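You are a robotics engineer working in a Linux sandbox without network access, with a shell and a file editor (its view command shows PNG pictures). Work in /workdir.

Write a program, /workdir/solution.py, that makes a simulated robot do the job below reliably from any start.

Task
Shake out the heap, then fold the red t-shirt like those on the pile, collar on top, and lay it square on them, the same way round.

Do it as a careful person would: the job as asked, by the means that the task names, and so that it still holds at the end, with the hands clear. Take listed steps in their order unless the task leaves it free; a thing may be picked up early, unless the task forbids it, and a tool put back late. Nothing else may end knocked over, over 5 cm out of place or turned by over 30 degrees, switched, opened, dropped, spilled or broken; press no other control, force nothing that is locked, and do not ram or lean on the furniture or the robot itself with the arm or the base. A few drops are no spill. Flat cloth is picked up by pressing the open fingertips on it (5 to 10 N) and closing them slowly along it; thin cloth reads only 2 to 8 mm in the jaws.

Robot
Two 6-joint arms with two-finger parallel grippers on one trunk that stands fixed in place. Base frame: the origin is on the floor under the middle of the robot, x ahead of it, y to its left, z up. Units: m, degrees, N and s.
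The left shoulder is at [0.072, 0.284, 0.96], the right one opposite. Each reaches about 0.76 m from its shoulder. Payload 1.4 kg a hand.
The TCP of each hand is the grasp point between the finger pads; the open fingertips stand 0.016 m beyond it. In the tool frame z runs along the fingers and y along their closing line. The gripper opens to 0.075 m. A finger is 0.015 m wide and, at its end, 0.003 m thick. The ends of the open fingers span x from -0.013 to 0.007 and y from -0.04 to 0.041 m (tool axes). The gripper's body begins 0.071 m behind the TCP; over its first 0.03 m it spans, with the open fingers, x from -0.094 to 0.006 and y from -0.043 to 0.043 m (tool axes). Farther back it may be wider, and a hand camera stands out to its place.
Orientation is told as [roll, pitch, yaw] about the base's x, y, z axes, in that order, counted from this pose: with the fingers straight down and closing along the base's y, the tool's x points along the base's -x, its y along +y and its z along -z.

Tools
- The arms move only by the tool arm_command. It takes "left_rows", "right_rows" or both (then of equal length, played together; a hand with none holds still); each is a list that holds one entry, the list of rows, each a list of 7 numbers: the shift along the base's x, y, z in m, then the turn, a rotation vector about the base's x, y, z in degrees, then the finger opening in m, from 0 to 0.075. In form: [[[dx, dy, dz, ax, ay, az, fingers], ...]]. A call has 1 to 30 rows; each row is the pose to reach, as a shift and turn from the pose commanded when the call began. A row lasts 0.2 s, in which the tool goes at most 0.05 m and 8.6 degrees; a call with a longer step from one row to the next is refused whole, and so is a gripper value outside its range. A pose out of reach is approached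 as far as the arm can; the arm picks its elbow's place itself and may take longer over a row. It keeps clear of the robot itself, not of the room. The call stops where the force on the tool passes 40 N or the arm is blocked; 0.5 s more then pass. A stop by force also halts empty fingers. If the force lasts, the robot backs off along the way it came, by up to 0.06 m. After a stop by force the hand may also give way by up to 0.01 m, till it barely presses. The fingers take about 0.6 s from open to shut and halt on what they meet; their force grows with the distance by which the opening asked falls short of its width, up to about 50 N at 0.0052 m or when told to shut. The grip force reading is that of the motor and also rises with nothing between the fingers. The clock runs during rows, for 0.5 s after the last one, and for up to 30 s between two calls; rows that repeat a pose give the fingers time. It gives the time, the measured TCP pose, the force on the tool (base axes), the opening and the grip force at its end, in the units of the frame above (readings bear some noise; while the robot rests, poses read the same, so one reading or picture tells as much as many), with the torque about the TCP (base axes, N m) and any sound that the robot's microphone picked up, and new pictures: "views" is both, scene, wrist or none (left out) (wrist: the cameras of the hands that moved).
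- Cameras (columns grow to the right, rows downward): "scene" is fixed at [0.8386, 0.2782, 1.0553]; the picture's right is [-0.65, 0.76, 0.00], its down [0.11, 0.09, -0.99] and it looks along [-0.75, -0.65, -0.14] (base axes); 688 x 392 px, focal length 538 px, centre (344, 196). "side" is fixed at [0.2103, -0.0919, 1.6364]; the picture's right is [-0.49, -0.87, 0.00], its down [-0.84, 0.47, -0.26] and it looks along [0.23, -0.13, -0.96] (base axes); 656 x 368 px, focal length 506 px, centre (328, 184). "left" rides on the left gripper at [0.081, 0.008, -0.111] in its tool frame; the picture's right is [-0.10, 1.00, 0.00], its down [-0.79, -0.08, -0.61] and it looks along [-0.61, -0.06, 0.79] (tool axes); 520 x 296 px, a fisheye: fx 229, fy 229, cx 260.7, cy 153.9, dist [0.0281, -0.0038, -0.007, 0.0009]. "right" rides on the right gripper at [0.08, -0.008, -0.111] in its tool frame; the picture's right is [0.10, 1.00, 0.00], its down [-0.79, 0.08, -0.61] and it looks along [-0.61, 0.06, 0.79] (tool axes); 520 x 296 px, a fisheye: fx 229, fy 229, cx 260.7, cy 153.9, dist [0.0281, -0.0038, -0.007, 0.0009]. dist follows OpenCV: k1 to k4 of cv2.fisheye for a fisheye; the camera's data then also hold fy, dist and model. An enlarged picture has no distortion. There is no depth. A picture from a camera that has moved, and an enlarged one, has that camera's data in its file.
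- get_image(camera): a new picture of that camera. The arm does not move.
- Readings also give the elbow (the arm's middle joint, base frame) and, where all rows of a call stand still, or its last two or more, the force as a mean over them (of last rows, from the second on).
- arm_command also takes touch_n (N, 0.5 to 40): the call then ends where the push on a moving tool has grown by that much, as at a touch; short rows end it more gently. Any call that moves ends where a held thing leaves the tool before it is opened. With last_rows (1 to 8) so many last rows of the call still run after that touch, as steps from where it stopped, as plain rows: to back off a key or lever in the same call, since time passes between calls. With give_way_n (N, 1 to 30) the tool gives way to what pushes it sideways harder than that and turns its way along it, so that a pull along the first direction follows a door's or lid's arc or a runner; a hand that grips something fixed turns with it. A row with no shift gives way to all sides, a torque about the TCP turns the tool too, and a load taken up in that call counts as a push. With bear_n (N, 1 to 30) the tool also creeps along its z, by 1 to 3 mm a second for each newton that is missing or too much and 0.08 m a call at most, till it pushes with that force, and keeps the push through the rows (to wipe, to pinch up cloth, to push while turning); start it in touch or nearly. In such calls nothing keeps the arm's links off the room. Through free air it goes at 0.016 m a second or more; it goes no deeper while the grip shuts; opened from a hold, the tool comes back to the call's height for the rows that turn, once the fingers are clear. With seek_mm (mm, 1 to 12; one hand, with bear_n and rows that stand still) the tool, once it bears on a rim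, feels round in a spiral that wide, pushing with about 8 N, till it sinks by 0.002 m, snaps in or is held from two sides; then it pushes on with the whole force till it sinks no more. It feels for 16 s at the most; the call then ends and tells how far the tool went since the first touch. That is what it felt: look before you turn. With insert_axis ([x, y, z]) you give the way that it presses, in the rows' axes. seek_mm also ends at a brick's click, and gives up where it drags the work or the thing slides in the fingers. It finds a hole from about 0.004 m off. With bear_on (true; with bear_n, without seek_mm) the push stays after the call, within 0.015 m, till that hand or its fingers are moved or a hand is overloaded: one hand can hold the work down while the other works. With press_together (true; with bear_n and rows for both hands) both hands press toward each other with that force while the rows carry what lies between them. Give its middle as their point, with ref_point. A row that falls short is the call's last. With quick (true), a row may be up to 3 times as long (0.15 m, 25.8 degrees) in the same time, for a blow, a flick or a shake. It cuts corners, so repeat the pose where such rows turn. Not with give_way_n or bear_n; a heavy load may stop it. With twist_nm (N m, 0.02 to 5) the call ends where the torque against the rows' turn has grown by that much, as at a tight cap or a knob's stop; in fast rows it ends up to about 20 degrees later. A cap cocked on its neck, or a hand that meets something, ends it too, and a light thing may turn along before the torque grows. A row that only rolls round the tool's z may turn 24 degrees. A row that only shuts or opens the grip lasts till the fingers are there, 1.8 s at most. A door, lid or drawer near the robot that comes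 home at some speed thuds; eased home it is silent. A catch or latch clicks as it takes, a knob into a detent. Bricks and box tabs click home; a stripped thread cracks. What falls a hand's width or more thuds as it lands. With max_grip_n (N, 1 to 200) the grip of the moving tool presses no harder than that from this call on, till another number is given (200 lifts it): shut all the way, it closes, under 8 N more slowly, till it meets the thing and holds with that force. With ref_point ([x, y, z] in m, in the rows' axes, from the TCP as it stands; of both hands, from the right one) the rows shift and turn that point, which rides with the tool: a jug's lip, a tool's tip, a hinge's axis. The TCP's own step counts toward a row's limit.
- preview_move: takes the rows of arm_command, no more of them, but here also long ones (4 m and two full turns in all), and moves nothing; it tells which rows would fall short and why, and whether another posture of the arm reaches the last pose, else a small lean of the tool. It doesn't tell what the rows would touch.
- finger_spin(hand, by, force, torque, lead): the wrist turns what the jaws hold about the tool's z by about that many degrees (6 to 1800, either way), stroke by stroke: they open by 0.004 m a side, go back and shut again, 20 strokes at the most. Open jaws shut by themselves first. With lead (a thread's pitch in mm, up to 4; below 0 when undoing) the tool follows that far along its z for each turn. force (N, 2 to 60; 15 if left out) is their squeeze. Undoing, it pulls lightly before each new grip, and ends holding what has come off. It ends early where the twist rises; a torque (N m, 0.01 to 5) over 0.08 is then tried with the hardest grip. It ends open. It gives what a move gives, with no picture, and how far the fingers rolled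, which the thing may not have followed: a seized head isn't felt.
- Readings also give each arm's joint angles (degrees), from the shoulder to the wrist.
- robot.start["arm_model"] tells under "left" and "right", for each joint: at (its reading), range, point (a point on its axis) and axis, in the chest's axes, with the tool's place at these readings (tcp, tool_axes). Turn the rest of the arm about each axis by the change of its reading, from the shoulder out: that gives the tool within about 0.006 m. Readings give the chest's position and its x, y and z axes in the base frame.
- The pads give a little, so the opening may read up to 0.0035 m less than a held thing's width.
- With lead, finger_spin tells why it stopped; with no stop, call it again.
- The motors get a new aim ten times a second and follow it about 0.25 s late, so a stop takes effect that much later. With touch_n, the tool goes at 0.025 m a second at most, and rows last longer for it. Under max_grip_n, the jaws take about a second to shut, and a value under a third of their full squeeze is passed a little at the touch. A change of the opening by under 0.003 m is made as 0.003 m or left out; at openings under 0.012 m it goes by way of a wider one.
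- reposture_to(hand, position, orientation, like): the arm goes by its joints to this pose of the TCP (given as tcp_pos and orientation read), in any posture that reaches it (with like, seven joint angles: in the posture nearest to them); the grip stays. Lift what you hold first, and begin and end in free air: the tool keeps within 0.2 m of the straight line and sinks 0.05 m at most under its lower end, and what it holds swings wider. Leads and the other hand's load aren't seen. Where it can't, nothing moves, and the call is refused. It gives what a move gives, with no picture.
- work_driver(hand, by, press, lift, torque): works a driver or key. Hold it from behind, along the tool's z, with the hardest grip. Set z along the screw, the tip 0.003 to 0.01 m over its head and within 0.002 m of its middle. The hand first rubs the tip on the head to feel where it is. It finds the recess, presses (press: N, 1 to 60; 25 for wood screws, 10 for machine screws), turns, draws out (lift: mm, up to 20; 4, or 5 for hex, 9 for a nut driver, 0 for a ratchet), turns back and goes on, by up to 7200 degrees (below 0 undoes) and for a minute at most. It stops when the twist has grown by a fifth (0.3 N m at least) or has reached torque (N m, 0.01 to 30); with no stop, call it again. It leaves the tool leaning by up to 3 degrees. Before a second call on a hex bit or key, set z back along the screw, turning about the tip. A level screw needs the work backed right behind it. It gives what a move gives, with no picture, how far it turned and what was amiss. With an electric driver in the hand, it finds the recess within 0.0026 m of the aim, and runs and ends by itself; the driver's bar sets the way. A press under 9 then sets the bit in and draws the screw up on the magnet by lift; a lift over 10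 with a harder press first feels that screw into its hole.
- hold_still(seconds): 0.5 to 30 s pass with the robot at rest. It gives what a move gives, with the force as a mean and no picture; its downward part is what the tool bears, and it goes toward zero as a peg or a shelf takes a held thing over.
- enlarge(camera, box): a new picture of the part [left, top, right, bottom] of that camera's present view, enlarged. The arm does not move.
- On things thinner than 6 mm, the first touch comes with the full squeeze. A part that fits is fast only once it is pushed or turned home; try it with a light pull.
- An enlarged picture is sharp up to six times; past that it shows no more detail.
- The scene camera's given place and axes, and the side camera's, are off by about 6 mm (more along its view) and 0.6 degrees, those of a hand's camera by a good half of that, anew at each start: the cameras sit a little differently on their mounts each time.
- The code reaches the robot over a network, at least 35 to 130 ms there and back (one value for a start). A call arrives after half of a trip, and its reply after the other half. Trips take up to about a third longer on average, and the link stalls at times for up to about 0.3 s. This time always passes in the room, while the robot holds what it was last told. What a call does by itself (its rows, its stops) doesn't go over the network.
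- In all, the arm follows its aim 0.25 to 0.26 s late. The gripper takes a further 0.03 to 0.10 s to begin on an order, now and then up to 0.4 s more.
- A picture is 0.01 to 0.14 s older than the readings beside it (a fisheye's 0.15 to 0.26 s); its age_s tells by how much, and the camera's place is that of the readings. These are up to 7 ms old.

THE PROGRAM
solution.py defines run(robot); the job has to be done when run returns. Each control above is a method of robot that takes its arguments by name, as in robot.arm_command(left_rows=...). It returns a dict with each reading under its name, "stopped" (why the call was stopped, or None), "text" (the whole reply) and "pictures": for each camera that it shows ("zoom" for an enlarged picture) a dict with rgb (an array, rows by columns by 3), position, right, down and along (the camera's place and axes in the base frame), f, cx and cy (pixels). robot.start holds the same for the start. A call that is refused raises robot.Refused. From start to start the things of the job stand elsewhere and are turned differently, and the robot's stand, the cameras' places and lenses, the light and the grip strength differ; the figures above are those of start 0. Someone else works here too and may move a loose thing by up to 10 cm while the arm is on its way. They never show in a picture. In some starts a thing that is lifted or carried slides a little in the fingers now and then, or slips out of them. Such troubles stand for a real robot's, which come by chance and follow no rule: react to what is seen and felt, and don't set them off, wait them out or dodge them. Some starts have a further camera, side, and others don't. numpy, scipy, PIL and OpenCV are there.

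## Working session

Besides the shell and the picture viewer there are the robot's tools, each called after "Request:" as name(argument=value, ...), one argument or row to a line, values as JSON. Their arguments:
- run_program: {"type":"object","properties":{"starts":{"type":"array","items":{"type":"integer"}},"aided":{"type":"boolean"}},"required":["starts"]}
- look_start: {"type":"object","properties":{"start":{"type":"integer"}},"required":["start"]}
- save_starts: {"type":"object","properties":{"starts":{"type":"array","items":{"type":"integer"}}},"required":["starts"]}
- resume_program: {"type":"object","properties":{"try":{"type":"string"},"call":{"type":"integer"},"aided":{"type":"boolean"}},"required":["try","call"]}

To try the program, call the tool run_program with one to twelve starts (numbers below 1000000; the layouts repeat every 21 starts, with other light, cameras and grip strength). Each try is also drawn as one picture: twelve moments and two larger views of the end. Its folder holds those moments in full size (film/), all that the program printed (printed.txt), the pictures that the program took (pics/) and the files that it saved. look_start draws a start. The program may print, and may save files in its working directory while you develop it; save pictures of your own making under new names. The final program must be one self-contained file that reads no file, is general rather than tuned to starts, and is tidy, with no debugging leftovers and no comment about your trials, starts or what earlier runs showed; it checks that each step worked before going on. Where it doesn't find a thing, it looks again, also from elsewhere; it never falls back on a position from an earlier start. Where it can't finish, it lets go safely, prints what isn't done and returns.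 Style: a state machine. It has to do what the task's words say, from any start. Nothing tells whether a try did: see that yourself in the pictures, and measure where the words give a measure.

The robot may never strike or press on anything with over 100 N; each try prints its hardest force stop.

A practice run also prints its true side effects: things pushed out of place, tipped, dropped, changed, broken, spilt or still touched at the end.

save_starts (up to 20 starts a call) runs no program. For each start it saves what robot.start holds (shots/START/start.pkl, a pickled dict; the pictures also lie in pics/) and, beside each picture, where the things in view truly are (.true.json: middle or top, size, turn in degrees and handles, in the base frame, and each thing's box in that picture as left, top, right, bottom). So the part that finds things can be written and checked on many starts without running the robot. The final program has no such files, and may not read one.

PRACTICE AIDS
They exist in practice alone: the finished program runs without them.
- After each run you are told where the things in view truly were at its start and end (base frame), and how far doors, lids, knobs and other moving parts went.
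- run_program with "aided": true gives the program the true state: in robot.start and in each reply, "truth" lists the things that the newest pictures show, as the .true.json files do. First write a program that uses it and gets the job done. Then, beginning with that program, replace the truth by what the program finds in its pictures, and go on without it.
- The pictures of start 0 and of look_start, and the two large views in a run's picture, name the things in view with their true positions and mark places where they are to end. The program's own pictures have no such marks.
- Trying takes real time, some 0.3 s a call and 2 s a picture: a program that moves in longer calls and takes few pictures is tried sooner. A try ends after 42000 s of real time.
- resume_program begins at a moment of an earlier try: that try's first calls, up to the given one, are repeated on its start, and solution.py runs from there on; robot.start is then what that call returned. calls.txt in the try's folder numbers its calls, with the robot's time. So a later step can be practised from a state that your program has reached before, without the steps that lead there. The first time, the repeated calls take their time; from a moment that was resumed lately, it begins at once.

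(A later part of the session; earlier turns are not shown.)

```bash
cd /workdir; cat src/p4_things.py; cat /tmp/r3.py; for n in 231 235 236 237 238 242 244 248 249 250 251 266; do ls -la runs/039_start$n | awk '{printf "%s:%s ", $9,$5}'; echo; done
```

```text
# ---------------------------------------------------------- tray and pile

RED = (-15, 30), 0.33
CARDBOARD = (34, 63), 0.17
TRAY_HEIGHT = 0.055
PILE_HEIGHT, SHIRT_HEIGHT = 0.042, 0.02
PILE_TOP = TABLE_Z + PILE_HEIGHT


class Box(Frame):
    """A rectangle on the table; `half` holds half its length (along u) and half its width."""

    def __init__(self, x, y, angle, half):
        super().__init__(x, y, angle)
        self.half = np.array(half, float)

    def corners(self):
        return self.world(self.half * [(-1, -1), (1, -1), (1, 1), (-1, 1)])

    def turned_to(self, angle):
        """The same rectangle, described by the one of its four headings nearest to angle."""
        quarters = int(np.round(wrap(angle - self.angle) / 90))
        return Box(*self.origin, wrap(self.angle + 90 * quarters), self.half[::-1] if quarters % 2 else self.half)

    def lengthwise(self, angle):
        """The same rectangle, headed along its longer side and within a right angle of angle."""
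        longer = self.angle + (90 if self.half[1] > self.half[0] else 0)
        return self.turned_to(angle + wrap(longer - angle, 180))

    def gap(self, places, half):
        """The clearance to rectangles of this half size at these places (rows of x, y, angle)."""
        offset, angle = self.local(places[..., :2]), places[..., 2] - self.angle
        c, s = abs(np.cos(np.radians(angle)))[..., None], abs(np.sin(np.radians(angle)))[..., None]
        along_own = abs(offset) - self.half - c * half - s * half[::-1]
        along_theirs = abs(turned(offset, -angle)) - half - c * self.half - s * self.half[::-1]
        return np.maximum(along_own, along_theirs).max(-1)


def outside(polygon, points):
    """Signed distance of points from a convex, anticlockwise polygon."""
    normals = unit(np.roll(polygon, -1, 0) - polygon)[:, ::-1] * [1, -1]
    return ((points[:, None] - polygon) * normals).sum(-1).max(1)


def fit_box(top, mask, depth, tolerance):
    """The upright box, with its top in the map's plane, that has the mask's outline; None if there is none."""
    outline, area = top.outline(cv2.morphologyEx(mask, cv2.MORPH_CLOSE, np.ones((5, 5), np.uint8)))
    if area < 0.02:
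        return None
    (x, y), size, angle = cv2.minAreaRect(outline.astype(np.float32))
    seen = top.in_sight(outline)
    if seen.mean() < 0.85:
        return None
    eye = top.view.position
    shrink = (eye[2] - top.z) / (eye[2] - top.z + depth)

    def errors(p):
        rim = Box(*p[:3], p[3:]).corners()
        hull = np.vstack([rim, eye[:2] + (rim - eye[:2]) * shrink])
        return outside(hull[cv2.convexHull(hull.astype(np.float32), returnPoints=False)[:, 0]], outline[seen][::2])

    fit = least_squares(errors, [x, y, angle, size[0] / 2, size[1] / 2], loss='cauchy', f_scale=0.003,
                        x_scale=[1, 1, 400, 1, 1])
    return Box(*fit.x[:3], fit.x[3:]) if np.percentile(abs(fit.fun), 70) < tolerance and min(fit.x[3:]) > 0.06 else None


def find_tray(eyes, view):
    top = eyes.top(view, TABLE_Z + TRAY_HEIGHT)
    return fit_box(top, top.coloured(*CARDBOARD), TRAY_HEIGHT, 0.005)


def pile_mask(top):
    """Cloth that is neither red nor the colour of cardboard."""
    return top.coloured((65, 181), 0.25) | top.coloured((-181, -60), 0.2)


def find_pile(eyes, view):
    top = eyes.top(view, PILE_TOP - 0.005)
    return fit_box(top, pile_mask(top), PILE_HEIGHT - 0.01, 0.008)


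def find_stack(eyes, view):
    """The pile with the red shirt on it."""
    top = eyes.top(view, PILE_TOP + SHIRT_HEIGHT)
    return fit_box(top, pile_mask(top) | top.coloured(*RED), PILE_HEIGHT + SHIRT_HEIGHT - 0.005, 0.025)


def find_parcel(top):
    """The folded red shirt, in a map at the height of its top."""
    return fit_box(top, top.coloured(*RED), SHIRT_HEIGHT / 2, 0.012)


def neckline(eyes, view, neck, z, doubt=0.014):
    """How clearly the round seam of a collar's front stands out from the cloth's grain, and how far to the left it lies.

    The frame `neck` lies in the middle of the shirt's upper edge, give or take `doubt`, and heads away from its body.
    """
    zoom = eyes.enlarged(view, at_height(neck.world([(u, side * (0.066 + doubt)) for u in (doubt, -0.11) for side in (1, -1)]), z))
    x, y = neck.origin
    top = eyes.top(zoom, z, (x - 0.15, x + 0.15, y - 0.15, y + 0.15), 0.0005)
    shade = np.log(top.rgb.mean(2)).astype(np.float32)
    seams = cv2.GaussianBlur(shade, (0, 0), 7) - cv2.GaussianBlur(shade, (0, 0), 2)
    u, v, radius = (a[..., None] for a in np.mgrid[-0.085:doubt - 0.059:0.001, -doubt:doubt + 0.001:0.002, 0.045:0.066:0.005])
    around = np.radians(np.linspace(-55, 55, 60))

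    def darkness(bend):
        rise = 1 - np.cos(around)
        arcs = np.stack([u + radius * (rise if bend > 0 else rise.max() - rise), v + radius * np.sin(around)], -1)
        return np.percentile(top.value(seams, neck.world(arcs)), 35, axis=-1)

    like_a_collar, the_other_way = darkness(1), darkness(-1)
    return (like_a_collar.max() - the_other_way.mean()) / the_other_way.std(), v.flat[like_a_collar.argmax()]
"""r3.py RUN:N,... : the stack as check_stack sees it"""
import sys,os; sys.path.insert(0,'/workdir')
from tops import *
ims=[]
for spec in sys.argv[1].split(','):
    run,s=spec.split(':'); R=f'{run}_start{s}'; txt=open(f'/workdir/runs/{R}/log.txt').read().split('\n'); n=0; st=''; todo=[]; pile=None; fresh=False
    for l in txt:
        if l.startswith('#'): n=int(l[1:].split()[0])
        if l.startswith('=='): st=l.split()[1]
        if '> lay_on_pile' in l and st=='stack': a=[float(x) for x in re.findall(r'-?\d+\.?\d*',l.split('Box')[-1])]; pile=Box(*a[:3],np.array(a[3:])/2); fresh=True
        if 'find_parcel' in l and st=='check_stack' and fresh: todo.append((n,pile)); fresh=False
    L=load(R)
    for (call,pile),(n,E,v) in zip(todo,surveys(R,[c for c,_ in todo]) if todo else ()):
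        c=Cloth(E,v,PILE_TOP+.014); P=find_parcel(c.top); x,y=pile.origin
        top=E.top(v,c.top.z,(x-.16,x+.16,y-.14,y+.14),.0009); im=picture(top)
        cv2.polylines(im,[px(top,pile.corners())],True,(255,0,0),1)
        T={t['name'][:10]:t for t in L[n][3].get('truth',[])}; red=T.get('red t-shir'); o=''
        if red: cv2.circle(im,tuple(px(top,red['neck'])),3,(0,255,255),-1); o=f"true neck {pile.local(red['neck'])} top {red['top_z']}"
        z=L[n+1] if n+1<len(L) and L[n+1][1]=='enlarge' else None
        E.enlarged=(lambda v,p:View(z[3]['pictures']['zoom'],v.hand,v.reply).correct(v.turn,v.shift)) if z else lambda v,p:v
        o+=' zoom %d neckline %.1f v %.3f'%(bool(z),*neckline(E,v,pile.moved([pile.half[0]+.005,0]),PILE_TOP+.014,.05))
        if P:
            P=P.turned_to(pile.angle); cv2.polylines(im,[px(top,P.corners())],True,(0,255,0),1)
            print(s,'size',2*P.half,'off',pile.local(P.origin),'turn %.0f'%(P.angle-pile.angle),'corners %.3f'%abs(pile.local(P.corners())-pile.local(pile.corners())).max(),'out %.3f'%outside(pile.corners(),c.outline).max(),'cut',(1000*c.depth(P.corners())).round(),'own %.3f'%outside(P.corners(),c.outline).max(),o)
        else: print(s,'no box',o)
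        cv2.putText(im,f"{s} #{n}",(2,11),0,.4,(255,0,0),1); ims.append(im)
sheet(ims,int(sys.argv[2]) if len(sys.argv)>2 else 5)
: .:4096 ..:12288 calls.txt:3822 film:4096 film.png:1133199 log.txt:25743 pics:12288 printed.txt:0 rec.pkl:62798397 solution.py:98745 
: .:4096 ..:12288 calls.txt:3203 film:4096 film.png:1241158 log.txt:21975 pics:12288 printed.txt:0 rec.pkl:57728335 solution.py:98745 
: .:4096 ..:12288 calls.txt:2912 film:4096 film.png:1176300 log.txt:20321 pics:12288 printed.txt:0 rec.pkl:56308010 solution.py:98745 
: .:4096 ..:12288 calls.txt:3464 film:4096 film.png:1246287 log.txt:24149 pics:12288 printed.txt:0 rec.pkl:64830836 solution.py:98745 
: .:4096 ..:12288 calls.txt:3148 film:4096 film.png:1122082 log.txt:22281 pics:12288 printed.txt:0 rec.pkl:64204676 solution.py:98745 
: .:4096 ..:12288 calls.txt:2866 film:4096 film.png:1246720 log.txt:19840 pics:12288 printed.txt:0 rec.pkl:58379298 solution.py:98745 
: .:4096 ..:12288 calls.txt:3100 film:4096 film.png:1244288 log.txt:21096 pics:12288 printed.txt:0 rec.pkl:57600768 solution.py:98745 
: .:4096 ..:12288 calls.txt:3655 film:4096 film.png:1134199 log.txt:24661 pics:12288 printed.txt:0 rec.pkl:62772918 solution.py:98745 
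: .:4096 ..:12288 calls.txt:3812 film:4096 film.png:1245574 log.txt:25844 pics:12288 printed.txt:0 rec.pkl:51021441 solution.py:98745 
: .:4096 ..:12288 calls.txt:2979 film:4096 film.png:1093205 log.txt:20579 pics:12288 printed.txt:0 rec.pkl:57125904 solution.py:98745 
: .:4096 ..:12288 calls.txt:2864 film:4096 film.png:1221549 log.txt:19876 pics:12288 printed.txt:0 rec.pkl:55370394 solution.py:98745 
: .:4096 ..:12288 calls.txt:2364 film:4096 film.png:1180497 log.txt:17252 pics:12288 printed.txt:0 rec.pkl:55530869 solution.py:98745 
```

```bash
cd /workdir; python3 /tmp/r3.py 039:231,039:235,039:236,039:237,039:238,039:242,039:244,039:248,039:250,039:251,039:266 4; ls runs/039_start242/film
```

```text
231 size [0.202 0.177] off [-0.001  0.011] turn 1 corners 0.015 out 0.020 cut [ -3. -11. -22. -12.] own 0.006  zoom 1 neckline 5.0 v -0.034
235 size [0.2 0.2] off [ 0.001 -0.003] turn 2 corners 0.027 out 0.026 cut [ -7.  -3. -31.  -7.] own 0.014  zoom 1 neckline 6.2 v -0.006
236 size [0.198 0.178] off [-0.015 -0.015] turn 7 corners 0.033 out 0.031 cut [ -8.  -6.  -6. -19.] own 0.010  zoom 1 neckline 5.4 v 0.004
237 size [0.207 0.191] off [ 0.004 -0.007] turn -1 corners 0.023 out 0.025 cut [ -6. -10. -19. -11.] own 0.007  zoom 1 neckline 3.9 v 0.004
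238 size [0.203 0.19 ] off [ 0.001 -0.002] turn -0 corners 0.013 out 0.015 cut [ -6.  -7. -26.  -7.] own 0.007  zoom 1 neckline 4.8 v -0.020
242 size [0.196 0.193] off [ 0.004 -0.012] turn -2 corners 0.027 out 0.029 cut [ -7.  -5. -23. -11.] own 0.009  zoom 1 neckline 5.9 v 0.002
244 size [0.202 0.197] off [ 0.015 -0.   ] turn 0 corners 0.017 out 0.024 cut [ -7. -13.  -7.  -6.] own 0.007  zoom 1 neckline 6.3 v -0.002
248 size [0.206 0.193] off [0.009 0.002] turn -0 corners 0.014 out 0.018 cut [ -6. -11. -16.  -9.] own 0.004  zoom 1 neckline 3.5 v -0.010
250 size [0.205 0.168] off [ 0.008 -0.002] turn 2 corners 0.014 out 0.014 cut [ -8.  -9. -15.  -1.] own 0.004  zoom 1 neckline 8.2 v -0.004
251 size [0.204 0.185] off [ 0.016 -0.006] turn -2 corners 0.023 out 0.018 cut [ -8. -12.  -8.  -8.] own 0.004  zoom 1 neckline 4.9 v 0.000
266 size [0.196 0.17 ] off [-0.009 -0.001] turn 3 corners 0.016 out 0.008 cut [ -4.  -7. -25. -10.] own 0.007  zoom 1 neckline 5.3 v -0.010
00_0s.png
01_31s.png
02_76s.png
03_101s.png
04_155s.png
05_195s.png
06_255s.png
07_272s.png
08_356s.png
09_368s.png
10_431s.png
11_456s.png
```

View /workdir/view/a.jpg

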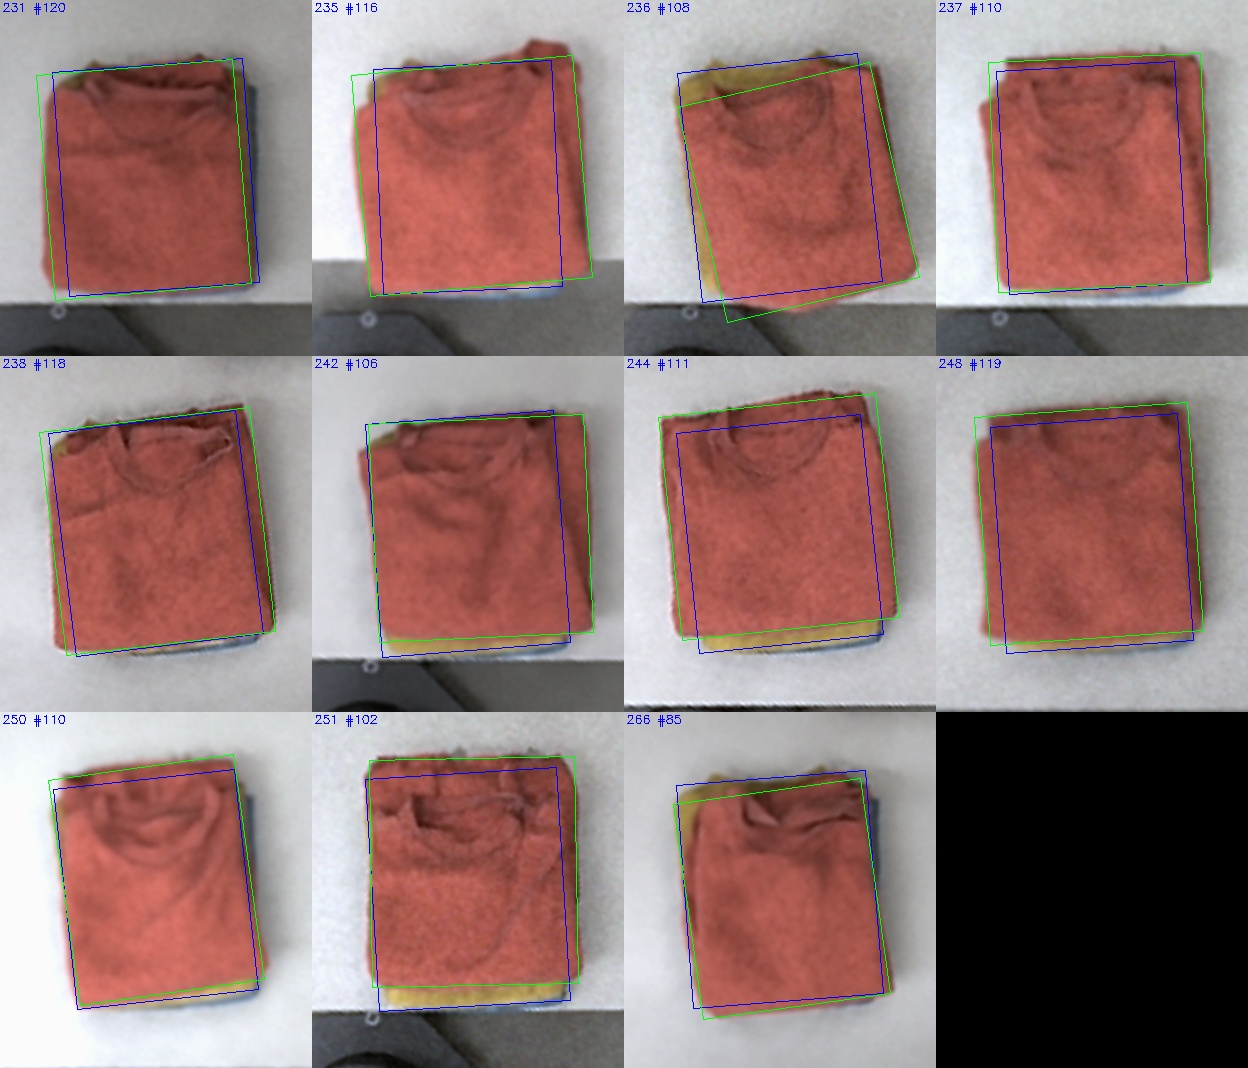

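```bash
cd /workdir; cat tops.py; cat /tmp/h44.py; cat /tmp/h45.py; cat /tmp/g2.py; cat src/dev.py; cat build_dev.py
```

```text
"""tops.py RUN[:calls] ... [-w half] : top views of the surveys around the red cloth -> view/a.jpg"""
import sys,os; sys.path.insert(0,'/workdir/src')
from dev import *
from prog import *
def eyes_for(run):
    E=Eyes(None); L=load(run)
    if L[0][3]['t']>1: B=load(os.environ.get('BASE','031')+run[3:]); E.calibrate(B[0][3]); E.calibrate(B[1][3]); return E,L,0
    E.calibrate(L[0][3]); k=0
    for n,_,kw,r in L[1:]:
        if not r.get('pictures'): continue
        ok=E.corner is not None; E.calibrate(r); k=n
        if ok: break
    return E,L,k
def surveys(run,calls=None):
    E,L,k=eyes_for(run); S=[(n,r) for n,name,_,r in L if n>k and name=='arm_command' and 'right' in r.get('pictures',{})]
    if calls: S=[s for c in calls for s in([S[c]] if c<0 else [s for s in S if s[0]==c])]
    for n,r in S: yield n,E,E.survey(r,'right')
if __name__=='__main__':
    a=sys.argv[1:]; o=dict(w=.3,c=6,z=CLOTH_Z,p=.0025)
    while a[0].startswith('-'): o[a[0][1]]=float(a[1]); a=a[2:]
    ims=[]
    for spec in a:
        run,*c=spec.split(':')
        for n,E,v in surveys(run,c and [int(x) for x in c[0].split(',')]):
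            cl=find_cloth(E,v); x,y=(cl.points.min(0)+cl.points.max(0))/2 if cl else (.5,0); w=o['w']
            im=picture(E.top(v,o['z'],(x-w,x+w,y-w,y+w),o['p'])); cv2.putText(im,f"{run.replace('_start',':')} #{n} {x:.2f},{y:.2f}",(2,11),0,.38,(255,0,0),1); ims.append(im)
    if os.path.exists('view/a.jpg'): os.remove('view/a.jpg')
    sheet(ims,int(o['c']))
"""h44.py RUN N,N cols: half fold result"""
import sys,cv2,numpy as np,re
sys.path.insert(0,'/workdir')
from tops import *
num=lambda l:[float(x) for x in re.findall(r'-?\d+\.?\d*(?:e[-+]\d+)?',l)]
run=sys.argv[1]; ims=[]
for s in sys.argv[2].split(','):
    R=f'{run}_start{s}'; L=load(R); n=0; st=''; offs={}
    for l in open(f'/workdir/runs/{R}/log.txt'):
        if l.startswith('#'): n=int(l[1:].split()[0])
        if l.startswith('=='): st=l.split()[1]; first=n
        if '> fold_hem_to_collar' in l: a=num(l)
        m=re.match(r'\s+offset (\w+)',l)
        if m and st=='fold_in_half': offs[m[1]]=num(l)[3:5]; hover=n
        if 'find_cloth' in l and st=='turn_round': break
    (_,E,v),=surveys(R,[n]); c=Cloth(E,v,.754); P=find_parcel(c.top).turned_to(0); neck=c.neck(P.moved([P.half[0]-LENGTH,0])).origin
    r=L[hover+1][3]; r2=L[hover+2][3]
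    print(s,'hem %.3f edge %.3f'%(a[0],a[3]),'neck',neck,'fold %.3f P %.3f'%(P.origin[0]-P.half[0],2*P.half[0]),'off',[round(1000*offs[h][0]) for h in HANDS],'press dx',[round(1000*(r[h+'_tcp_pos'][0]-a[0])) for h in HANDS],'w',[round(1000*r2[h+'_gripper_width'],1) for h in HANDS])
    x,y=P.origin; t=E.top(v,.754,(x-.125,x+.135,y-.115,y+.115),.0009); g=np.log(t.rgb.mean(2)); g=g-cv2.GaussianBlur(np.where(t.coloured(*RED)>0,g,np.median(g[t.coloured(*RED)>0])).astype(np.float32),(0,0),25); im=cv2.cvtColor(np.clip(140+500*g,0,255).astype(np.uint8)[::-1,::-1],cv2.COLOR_GRAY2BGR)
    cv2.putText(im,s,(2,11),0,.4,(255,0,0),1); ims.append(im)
sheet(ims,int(sys.argv[3]))
import sys; sys.path.insert(0,'/workdir')
from tops import *
num=lambda l:[float(x) for x in re.findall(r'-?\d+\.?\d*(?:e[-+]\d+)?',l)]
for s in sys.argv[2].split(','):
    R=f'{sys.argv[1]}_start{s}'; E,L,_=eyes_for(R); n=0; st=''
    for l in open(f'/workdir/runs/{R}/log.txt'):
        if l.startswith('#'): n=int(l[1:].split()[0])
        if l.startswith('=='): st=l.split()[1]
        if '> fold_hem_to_collar' in l: a=num(l); n0=n
        if '> swing_round' in l: P=num(l.split('Box')[1]); break
    aim={h:read_pose(L[0][3],h) for h in HANDS}; rows={h:[] for h in HANDS}
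    for k,name,kw,r in L[1:n]:
        if name=='reposture_to':
            aim[kw['hand']]=np.array(kw['position']),Rotation.from_euler('xyz',kw['orientation'],degrees=True).as_matrix()@DOWN
        if name!='arm_command': continue
        for h in HANDS:
            if h+'_rows' in kw:
                q=[(aim[h][0]+w[:3],from_rotvec(w[3:6])@aim[h][1],w[6]) for w in kw[h+'_rows'][0]]
                aim[h]=q[-1][:2] if not(r['stopped'] or 'out of reach' in r['text']) else read_pose(r,h)
                if k>n0+3: rows[h]+=q
    o=f'{s} P {P[3]:.3f} fold {P[0]-P[3]/2:.3f}'
    for h in HANDS:
        i=next(i for i,q in enumerate(rows[h]) if q[2]>0.02); j=max(range(i,len(rows[h])),key=lambda j:rows[h][j][0][0])
        for k in(i-1,j):
            p,Rr,_=rows[h][k]; J=inverse(h,p,Rr); tr,sh=misplacement(h,J,E.joint_errors[h]); z=from_rotvec(tr)@Rr; tip=p+sh+FINGERTIP*z[:,2]
            o+=f' | {h[0]} {tip[0]:.3f} {tip[1]:+.3f} {tip[2]:.3f} tilt {np.degrees(np.arcsin(z[2,1]*np.sign(z[0,1]))):+.0f}'
    print(o)
import sys,cv2,numpy as np
sys.path.insert(0,'/workdir')
from tops import *
run=sys.argv[1]; states=sys.argv[3].split(','); cols=int(sys.argv[4]); cell=float(sys.argv[5]) if len(sys.argv)>5 else .001; ims=[]
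for s in sys.argv[2].split(','):
    R=f'{run}_start{s}'; txt=open(f'/workdir/runs/{R}/log.txt').read().split('\n'); n=0; st=''; calls={}
    for l in txt:
        if l.startswith('#'): n=int(l[1:].split()[0])
        if l.startswith('=='): st=l.split()[1]
        if st=='take_off': break
        if ('find_cloth' in l or 'find_stack' in l) and st in states: calls[st]=n
    for st,(n,E,v) in zip(calls,surveys(R,list(calls.values()))):
        z={'turn_round':.755,'check_turn':.755,'stack':.755,'check_stack':.797,'finish':.797}.get(st,.75)
        c=Cloth(E,v,z); x,y=(c.points.min(0)+c.points.max(0))/2
        h=.24 if st.startswith('fold') else .145
        t=E.top(v,z,(x-h,x+h,y-.13,y+.13),cell); im=np.clip(t.rgb[::-1,::-1,::-1]*255/np.percentile(t.rgb[...,0][t.coloured(*RED)>0],99.5),0,255).astype(np.uint8).copy()
        cv2.putText(im,f"{s} #{n} {st}",(2,11),0,.4,(255,0,0),1); ims.append(im)
sheet(ims,cols)
import sys,time,pickle,re,os
sys.path.insert(0,'/workdir/src')
import numpy as np, cv2
np.set_printoptions(precision=3,suppress=True,linewidth=200)
def log(*a):
    with open('log.txt','a') as f: f.write(' '.join(map(str,a))+'\n')
def start_no(): return int(re.search(r'start(\d+)',os.getcwd()).group(1))
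class Rec:
    """Dev wrapper: logs and keeps every reply."""
    def __init__(s,robot):
        s._r=robot; s.start=robot.start; s.Refused=robot.Refused; s.n=0; s.T={}; s.job=None; s.peeking=False; s.dump('start',{},robot.start)
    def dump(s,name,kw,r):
        for t in r.get('truth',[]): s.T[t['name']]=t
        with open('rec.pkl','ab') as f: pickle.dump((s.n,name,kw,r),f)
    def __getattr__(s,name):
        def call(**kw):
            if name=='arm_command' and s.peeking: kw['views']='both'
            t=time.time(); r=getattr(s._r,name)(**kw); s.n+=1; s.dump(name,kw,r)
            if name=='arm_command':
                extra=[l for l in r['text'].split('\n') if l and not l.startswith(('t:','left_','right_','chest','left joint','right joint'))]
                o=f"#{s.n} t{r['t']:.1f} {time.time()-t:.0f}s"
                for h in('left','right'):
                    if h+'_rows' in kw: o+=f" | {h[0]} {np.array(r[h+'_tcp_pos'])} F{np.array(r[h+'_force']).round().astype(int)} w{r[h+'_gripper_width']*1000:.1f} g{r[h+'_grip_force']:.0f}"
                log(o,r['stopped'] or '',*extra)
                for t in r.get('truth',[]):
                    if not kw.get('views'): break
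                    if t['name'].startswith('red'): log('     truth red',t.get('centre'),t.get('own_corners'),t.get('neck'),t.get('lies_open'),t.get('top_z'))
                    else: log('     truth',t['name'][:13],t.get('centre'),t.get('yaw'),t.get('tilt'))
            return r
        return call
def load(run):
    o=[]
    with open(f'/workdir/runs/{run}/rec.pkl','rb') as f:
        while True:
            try: o.append(pickle.load(f))
            except EOFError: return o
def picture(top): return (np.clip(top.rgb[::-1,::-1,::-1],0,1.4)*180).astype(np.uint8).copy()
def px(top,p): return (np.array(top.rgb.shape[1::-1])-1-((np.asarray(p)[...,:2]-top.origin)/top.cell)[...,::-1]).round().astype(np.int32)
def sheet(ims,cols,out='/workdir/view/a.jpg'):
    H=max(i.shape[0] for i in ims); W=max(i.shape[1] for i in ims); ims=[np.pad(i,((0,H-i.shape[0]),(0,W-i.shape[1]),(0,0))) for i in ims]
    while len(ims)%cols: ims.append(np.zeros_like(ims[0]))
    cv2.imwrite(out,np.vstack([np.hstack(ims[i:i+cols]) for i in range(0,len(ims),cols)]))
"""build_dev.py TAIL : solution.py = program + logging harness in one file"""
import sys,re
prog=open('/workdir/src/prog.py').read().replace("def run(robot):\n    Job(robot).run()\n","")
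dev=open('/workdir/src/dev.py').read(); dev=dev[:dev.index('def load(')].replace("sys.path.insert(0,'/workdir/src')\n","")
h=open('/workdir/src/harness.py').read(); h=h[h.index('prog.print=log'):h.index('def old_calibration')]
h=h.replace('prog.lay_on_pile','lay_on_pile').replace('prog.fold_hem_to_collar','fold_hem_to_collar').replace('prog.print=log','print=log').replace('getattr(prog,name)','globals()[name]').replace('setattr(prog,name,g)','globals()[name]=g')
for a,b in(('def offset(','def _spy_offset('),('Cloth.offset=offset','Cloth.offset=_spy_offset'),('def take(','def _spy_take('),('Side.take=take','Side.take=_spy_take'),('def body(','def _spy_body('),('Cloth.body=body','Cloth.body=_spy_body')): h=h.replace(a,b)
open('/workdir/solution.py','w').write(prog+dev+h+sys.argv[1].replace('\\n','\n')+'\n')
```

```bash
cd /workdir; grep -v '^#' runs/039_start242/log.txt | cut -c1-200 | sed -n 1,140p
```

```text
== find_table call 0 t 0 min 0
== park_tray call 1 t 6 min 0
    find_tray . . -> Box([ 0.538  0.114 63.772] [0.256 0.197])
  > slide_tray . Box([ 0.538  0.114 63.772] [0.256 0.197]) Frame([ 0.79 -0.39  0.  ])
== park_tray call 5 t 26 min 1
    find_tray . . -> Box([ 0.793 -0.368  3.677] [0.258 0.199])
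== inspect_shirt call 6 t 30 min 2
    find_cloth . . -> area 0.026 len 0.184 hem 0.00
  >> shake_by_ends .
    offset left [ 0.322 -0.251  0.742] [-0.002 -0.002]
    offset right [ 0.488 -0.384  0.742] [0.007 0.004]
    held stretch 0.280 half_span 0.227 [-117, -64]
    held shake half_span 0.227 [-117, -64]
    held stretch 0.280 half_span 0.226 [-117, -64]
    held lay_away 0.316 half_span 0.226 [-117, -64]
== inspect_shirt call 22 t 76 min 29
    find_cloth . . -> area 0.097 len 0.292 hem 0.89
    body Frame([0.414 0.026 0.816]) half 0.159 neck [0.265 0.003] sleeves [0.234, 0.228] ['a shoulder is turned in', 'a shoulder is turned in']
  >> shake_by_hem . ([0.417 0.181], [ 0.421 -0.131])
    offset left [0.428 0.172 0.742] [0. 0.]
    offset right [ 0.431 -0.121  0.742] [-0.004  0.   ]
    held stretch 0.150 half_span 0.150 [-1, -1]
    held draw_to 0.316 half_span 0.150 [-1, -1]
    held fling 0.316 half_span 0.150 [-1, -1]
== inspect_shirt call 31 t 104 min 37
    find_cloth . . -> area 0.141 len 0.434 hem 0.93
    body Frame([ 0.338  0.008 -0.502]) half 0.159 neck [0.417 0.   ] sleeves [0.206, 0.229] [None, None]
    neckline . . Frame([ 0.755  0.005 -0.502]) 0.746 -> (10.729166, -0.002)
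  >> turn_over .
  > fold_side . . Frame([ 0.338  0.008 -0.502]) left {'left': array([0.32 , 0.188]), 'right': array([0.022, 0.145])}
    offset right [0.362 0.153 0.742] [-0.003  0.002]
    offset left [0.66  0.194 0.742] [-0.     0.002]
== inspect_shirt call 41 t 139 min 49
    find_cloth . . -> area 0.106 len 0.378 hem 0.89
  >> shake_by_ends . ([0.623 0.245], [ 0.627 -0.085])
    offset left [0.617 0.233 0.742] [ 0.003 -0.008]
    offset right [ 0.621 -0.073  0.742] [0. 0.]
    held stretch 0.280 half_span 0.180 [-6, 20]
    held shake half_span 0.180 [-6, 20]
    held stretch 0.280 half_span 0.184 [-6, 20]
    held lay_away 0.316 half_span 0.184 [-6, 20]
== inspect_shirt call 51 t 170 min 58
    find_cloth . . -> area 0.143 len 0.430 hem 0.97
    body Frame([ 0.316 -0.014  0.752]) half 0.159 neck [0.417 0.007] sleeves [0.247, 0.201] [None, None]
    neckline . . Frame([ 0.732 -0.001  0.752]) 0.746 -> (4.20422, -0.008)
== fold_left call 53 t 174 min 59
    find_cloth . . -> area 0.143 len 0.430 hem 0.96
  > fold_side . . Frame([ 0.318 -0.016  1.838]) left {'left': array([0.316, 0.222]), 'right': array([0.026, 0.15 ])}
    offset right [0.338 0.135 0.742] [-0.005 -0.002]
    offset left [0.627 0.216 0.742] [-0.003  0.002]
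== fold_right call 61 t 207 min 67
    find_cloth . . -> area 0.107 len 0.438 hem 0.91
  > fold_side . . Frame([ 0.303 -0.007  2.403]) right {'right': array([0.315, 0.189]), 'left': array([0.023, 0.149])}
    offset left [ 0.332 -0.155  0.742] [0.005 0.004]
    offset right [ 0.626 -0.182  0.742] [-0.002 -0.002]
== fold_in_half call 69 t 243 min 77
    find_cloth . . -> area 0.075 len 0.438 hem 0.00
    body Frame([ 0.305 -0.026  4.248]) half 0.086 neck [ 0.42  -0.003] sleeves [0.089, 0.1] 
    widths 1 [0.086, 0.088, 0.09, 0.09, 0.089, 0.087]
    widths -1 [0.083, 0.091, 0.093, 0.095, 0.095, 0.097]
  > fold_hem_to_collar . . Frame([ 0.305 -0.026  3.887]) 0.301
    offset left [0.322 0.04  0.742] [-0.004 -0.   ]
    offset right [ 0.331 -0.088  0.742] [-0.001 -0.   ]
== turn_round call 76 t 272 min 87
    find_cloth . . -> area 0.043 len 0.226 hem 0.00
    find_parcel <<run_path>.TopView object at 0x7f85f497fc50> -> Box([ 0.533 -0.02  91.565] [0.2  0.21])
  > swing_round . . Box([ 0.533 -0.02   1.565] [0.21 0.2 ]) 0.275
    offset right [ 0.447 -0.103  0.748] [-0.006 -0.   ]
== check_turn call 82 t 296 min 97
    find_cloth . . -> area 0.042 len 0.236 hem 0.00
    find_parcel <<run_path>.TopView object at 0x7f85f497fc50> -> Box([ 0.482  0.004 89.927] [0.196 0.217])
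== fetch_pile call 83 t 300 min 97
    find_pile . . -> Box([ 0.679 -0.716  4.951] [0.21 0.17])
    neckline . . Frame([ 0.784 -0.707  4.951]) 0.782 -> (10.314739, 0.010)
    neckline . . Frame([  0.575  -0.725 184.951]) 0.782 -> (2.807099, -0.012)
    plan_slide Box([ 0.679 -0.716  4.951] [0.21 0.17]) [ 0.415 -0.219  0.   ] [0.025 0.02  8.   ] . (Box([ 0.793 -0.368  3.677] [0.258 0.199]), Box([  0.482   0.004 179.927] [0.217 0.196])) 0.301 -> (
  > tow . [-0.065  0.047] [ 0.679 -0.716  4.951] [ 0.53  -0.6   -0.323]
== fetch_pile call 88 t 314 min 98
    find_pile . . -> Box([ 0.532 -0.603  0.042] [0.204 0.174])
    plan_slide Box([ 0.532 -0.603  0.042] [0.21 0.17]) [ 0.415 -0.219  0.   ] [0.025 0.02  8.   ] . (Box([ 0.793 -0.368  3.677] [0.258 0.199]), Box([  0.482   0.004 179.927] [0.217 0.196])) 0.301 -> (
  > tow . [-0.014  0.038] [ 0.532 -0.603  0.042] [ 0.442 -0.348 -0.118]
== fetch_pile call 91 t 329 min 99
    find_pile . . -> Box([ 0.444 -0.354  5.764] [0.208 0.175])
    plan_slide Box([ 0.444 -0.354  5.764] [0.21 0.17]) [ 0.415 -0.219  0.   ] [0.025 0.02  8.   ] . (Box([ 0.793 -0.368  3.677] [0.258 0.199]), Box([  0.482   0.004 179.927] [0.217 0.196])) 0.301 -> (
  > tow . [-0.015  0.038] [ 0.444 -0.354  5.764] [ 0.416 -0.221  0.414]
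== fetch_pile call 94 t 342 min 100
    find_pile . . -> Box([ 0.418 -0.231  4.3  ] [0.207 0.175])
    plan_slide Box([ 0.418 -0.231  4.3  ] [0.21 0.17]) [ 0.415 -0.219  0.   ] [0.025 0.02  8.   ] . (Box([ 0.793 -0.368  3.677] [0.258 0.199]), Box([  0.482   0.004 179.927] [0.217 0.196])) 0.301 -> N
== stack call 95 t 347 min 100
    find_cloth . . -> area 0.042 len 0.236 hem 0.00
    find_parcel <<run_path>.TopView object at 0x7f85dedebf70> -> Box([ 0.482  0.004 89.892] [0.197 0.217])
  > lay_on_pile . . Box([  0.482   0.004 179.892] [0.217 0.197]) Box([ 0.418 -0.231  4.3  ] [0.21 0.17])
    offset left [0.398 0.075 0.746] [-0.002  0.   ]
    offset right [ 0.398 -0.053  0.746] [0. 0.]
    behind left Frame([  0.37    0.011 359.892]) red 0.00 seen 1.00 False
    behind right Frame([  0.37    0.011 359.892]) red 0.00 seen 1.00 False
    lay_on opening 0.070 length 0.217 hanging 0.157 aside 0.007 {'left': array([-0.001,  0.   ]), 'right': array([-0.001,  0.   ])}
== check_stack call 105 t 379 min 116
    find_cloth . . -> area 0.043 len 0.218 hem 0.00
    find_parcel <<run_path>.TopView object at 0x7f85dedebd90> -> Box([ 0.423 -0.243  2.678] [0.196 0.193])
    neckline . . Frame([ 0.527 -0.223  4.3  ]) 0.796 0.060 -> (5.597157, 0.002)
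    find_stack . . -> Box([ 0.42  -0.243  5.071] [0.197 0.193])
== return_pile call 107 t 383 min 117
    find_stack . . -> Box([ 0.42  -0.243  5.52 ] [0.198 0.193])
    plan_slide Box([ 0.417 -0.231  4.75 ] [0.21 0.17]) [ 0.679 -0.716  4.951] [0.014 0.014 7.   ] . (Box([ 0.793 -0.368  3.677] [0.258 0.199])) 0.301 -> ([ -0.003   0.085 -90.    180.      0.006], [ 0
  > push . [ -0.003   0.085 -90.    180.      0.006] [ 0.417 -0.231  4.75 ] [ 0.45  -0.495  7.389]
== return_pile call 111 t 396 min 119
    find_stack . . -> Box([ 0.459 -0.492 10.206] [0.205 0.192])
    plan_slide Box([ 0.455 -0.481  9.436] [0.21 0.17]) [ 0.679 -0.716  4.951] [0.014 0.014 7.   ] . (Box([ 0.793 -0.368  3.677] [0.258 0.199])) 0.301 -> ([ -0.005   0.085 -90.      0.      0.024], [ 0
  > push . [ -0.005   0.085 -90.      0.      0.024] [ 0.455 -0.481  9.436] [ 0.505 -0.708  5.011]
== return_pile call 115 t 412 min 121
    find_stack . . -> Box([ 0.535 -0.713  4.832] [0.212 0.183])
    plan_slide Box([ 0.532 -0.701  4.062] [0.21 0.17]) [ 0.679 -0.716  4.951] [0.014 0.014 7.   ] . (Box([ 0.793 -0.368  3.677] [0.258 0.199])) 0.301 -> ([-0.105  0.017 -0.     0.    -0.023], [ 0.676 
  > push . [-0.105  0.017 -0.     0.    -0.023] [ 0.532 -0.701  4.062] [ 0.676 -0.713  2.258]
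== return_pile call 119 t 427 min 123
    find_stack . . -> Box([ 0.659 -0.726  5.101] [0.211 0.187])
    plan_slide Box([ 0.656 -0.714  4.33 ] [0.21 0.17]) [ 0.679 -0.716  4.951] [0.014 0.014 7.   ] . (Box([ 0.793 -0.368  3.677] [0.258 0.199])) 0.301 -> None
== return_tray call 120 t 431 min 123
    find_tray . . -> Box([ 0.793 -0.368  3.734] [0.258 0.199])
  > slide_tray . Box([ 0.793 -0.368  3.734] [0.258 0.199]) Box([ 0.538  0.114 63.772] [0.256 0.197])
== return_tray call 124 t 449 min 124
    find_tray . . -> Box([ 0.55   0.097 64.035] [0.257 0.197])
== finish call 125 t 453 min 124
    find_stack . . -> Box([ 0.659 -0.729  5.805] [0.211 0.185])
The shirt lies folded on the pile.
```

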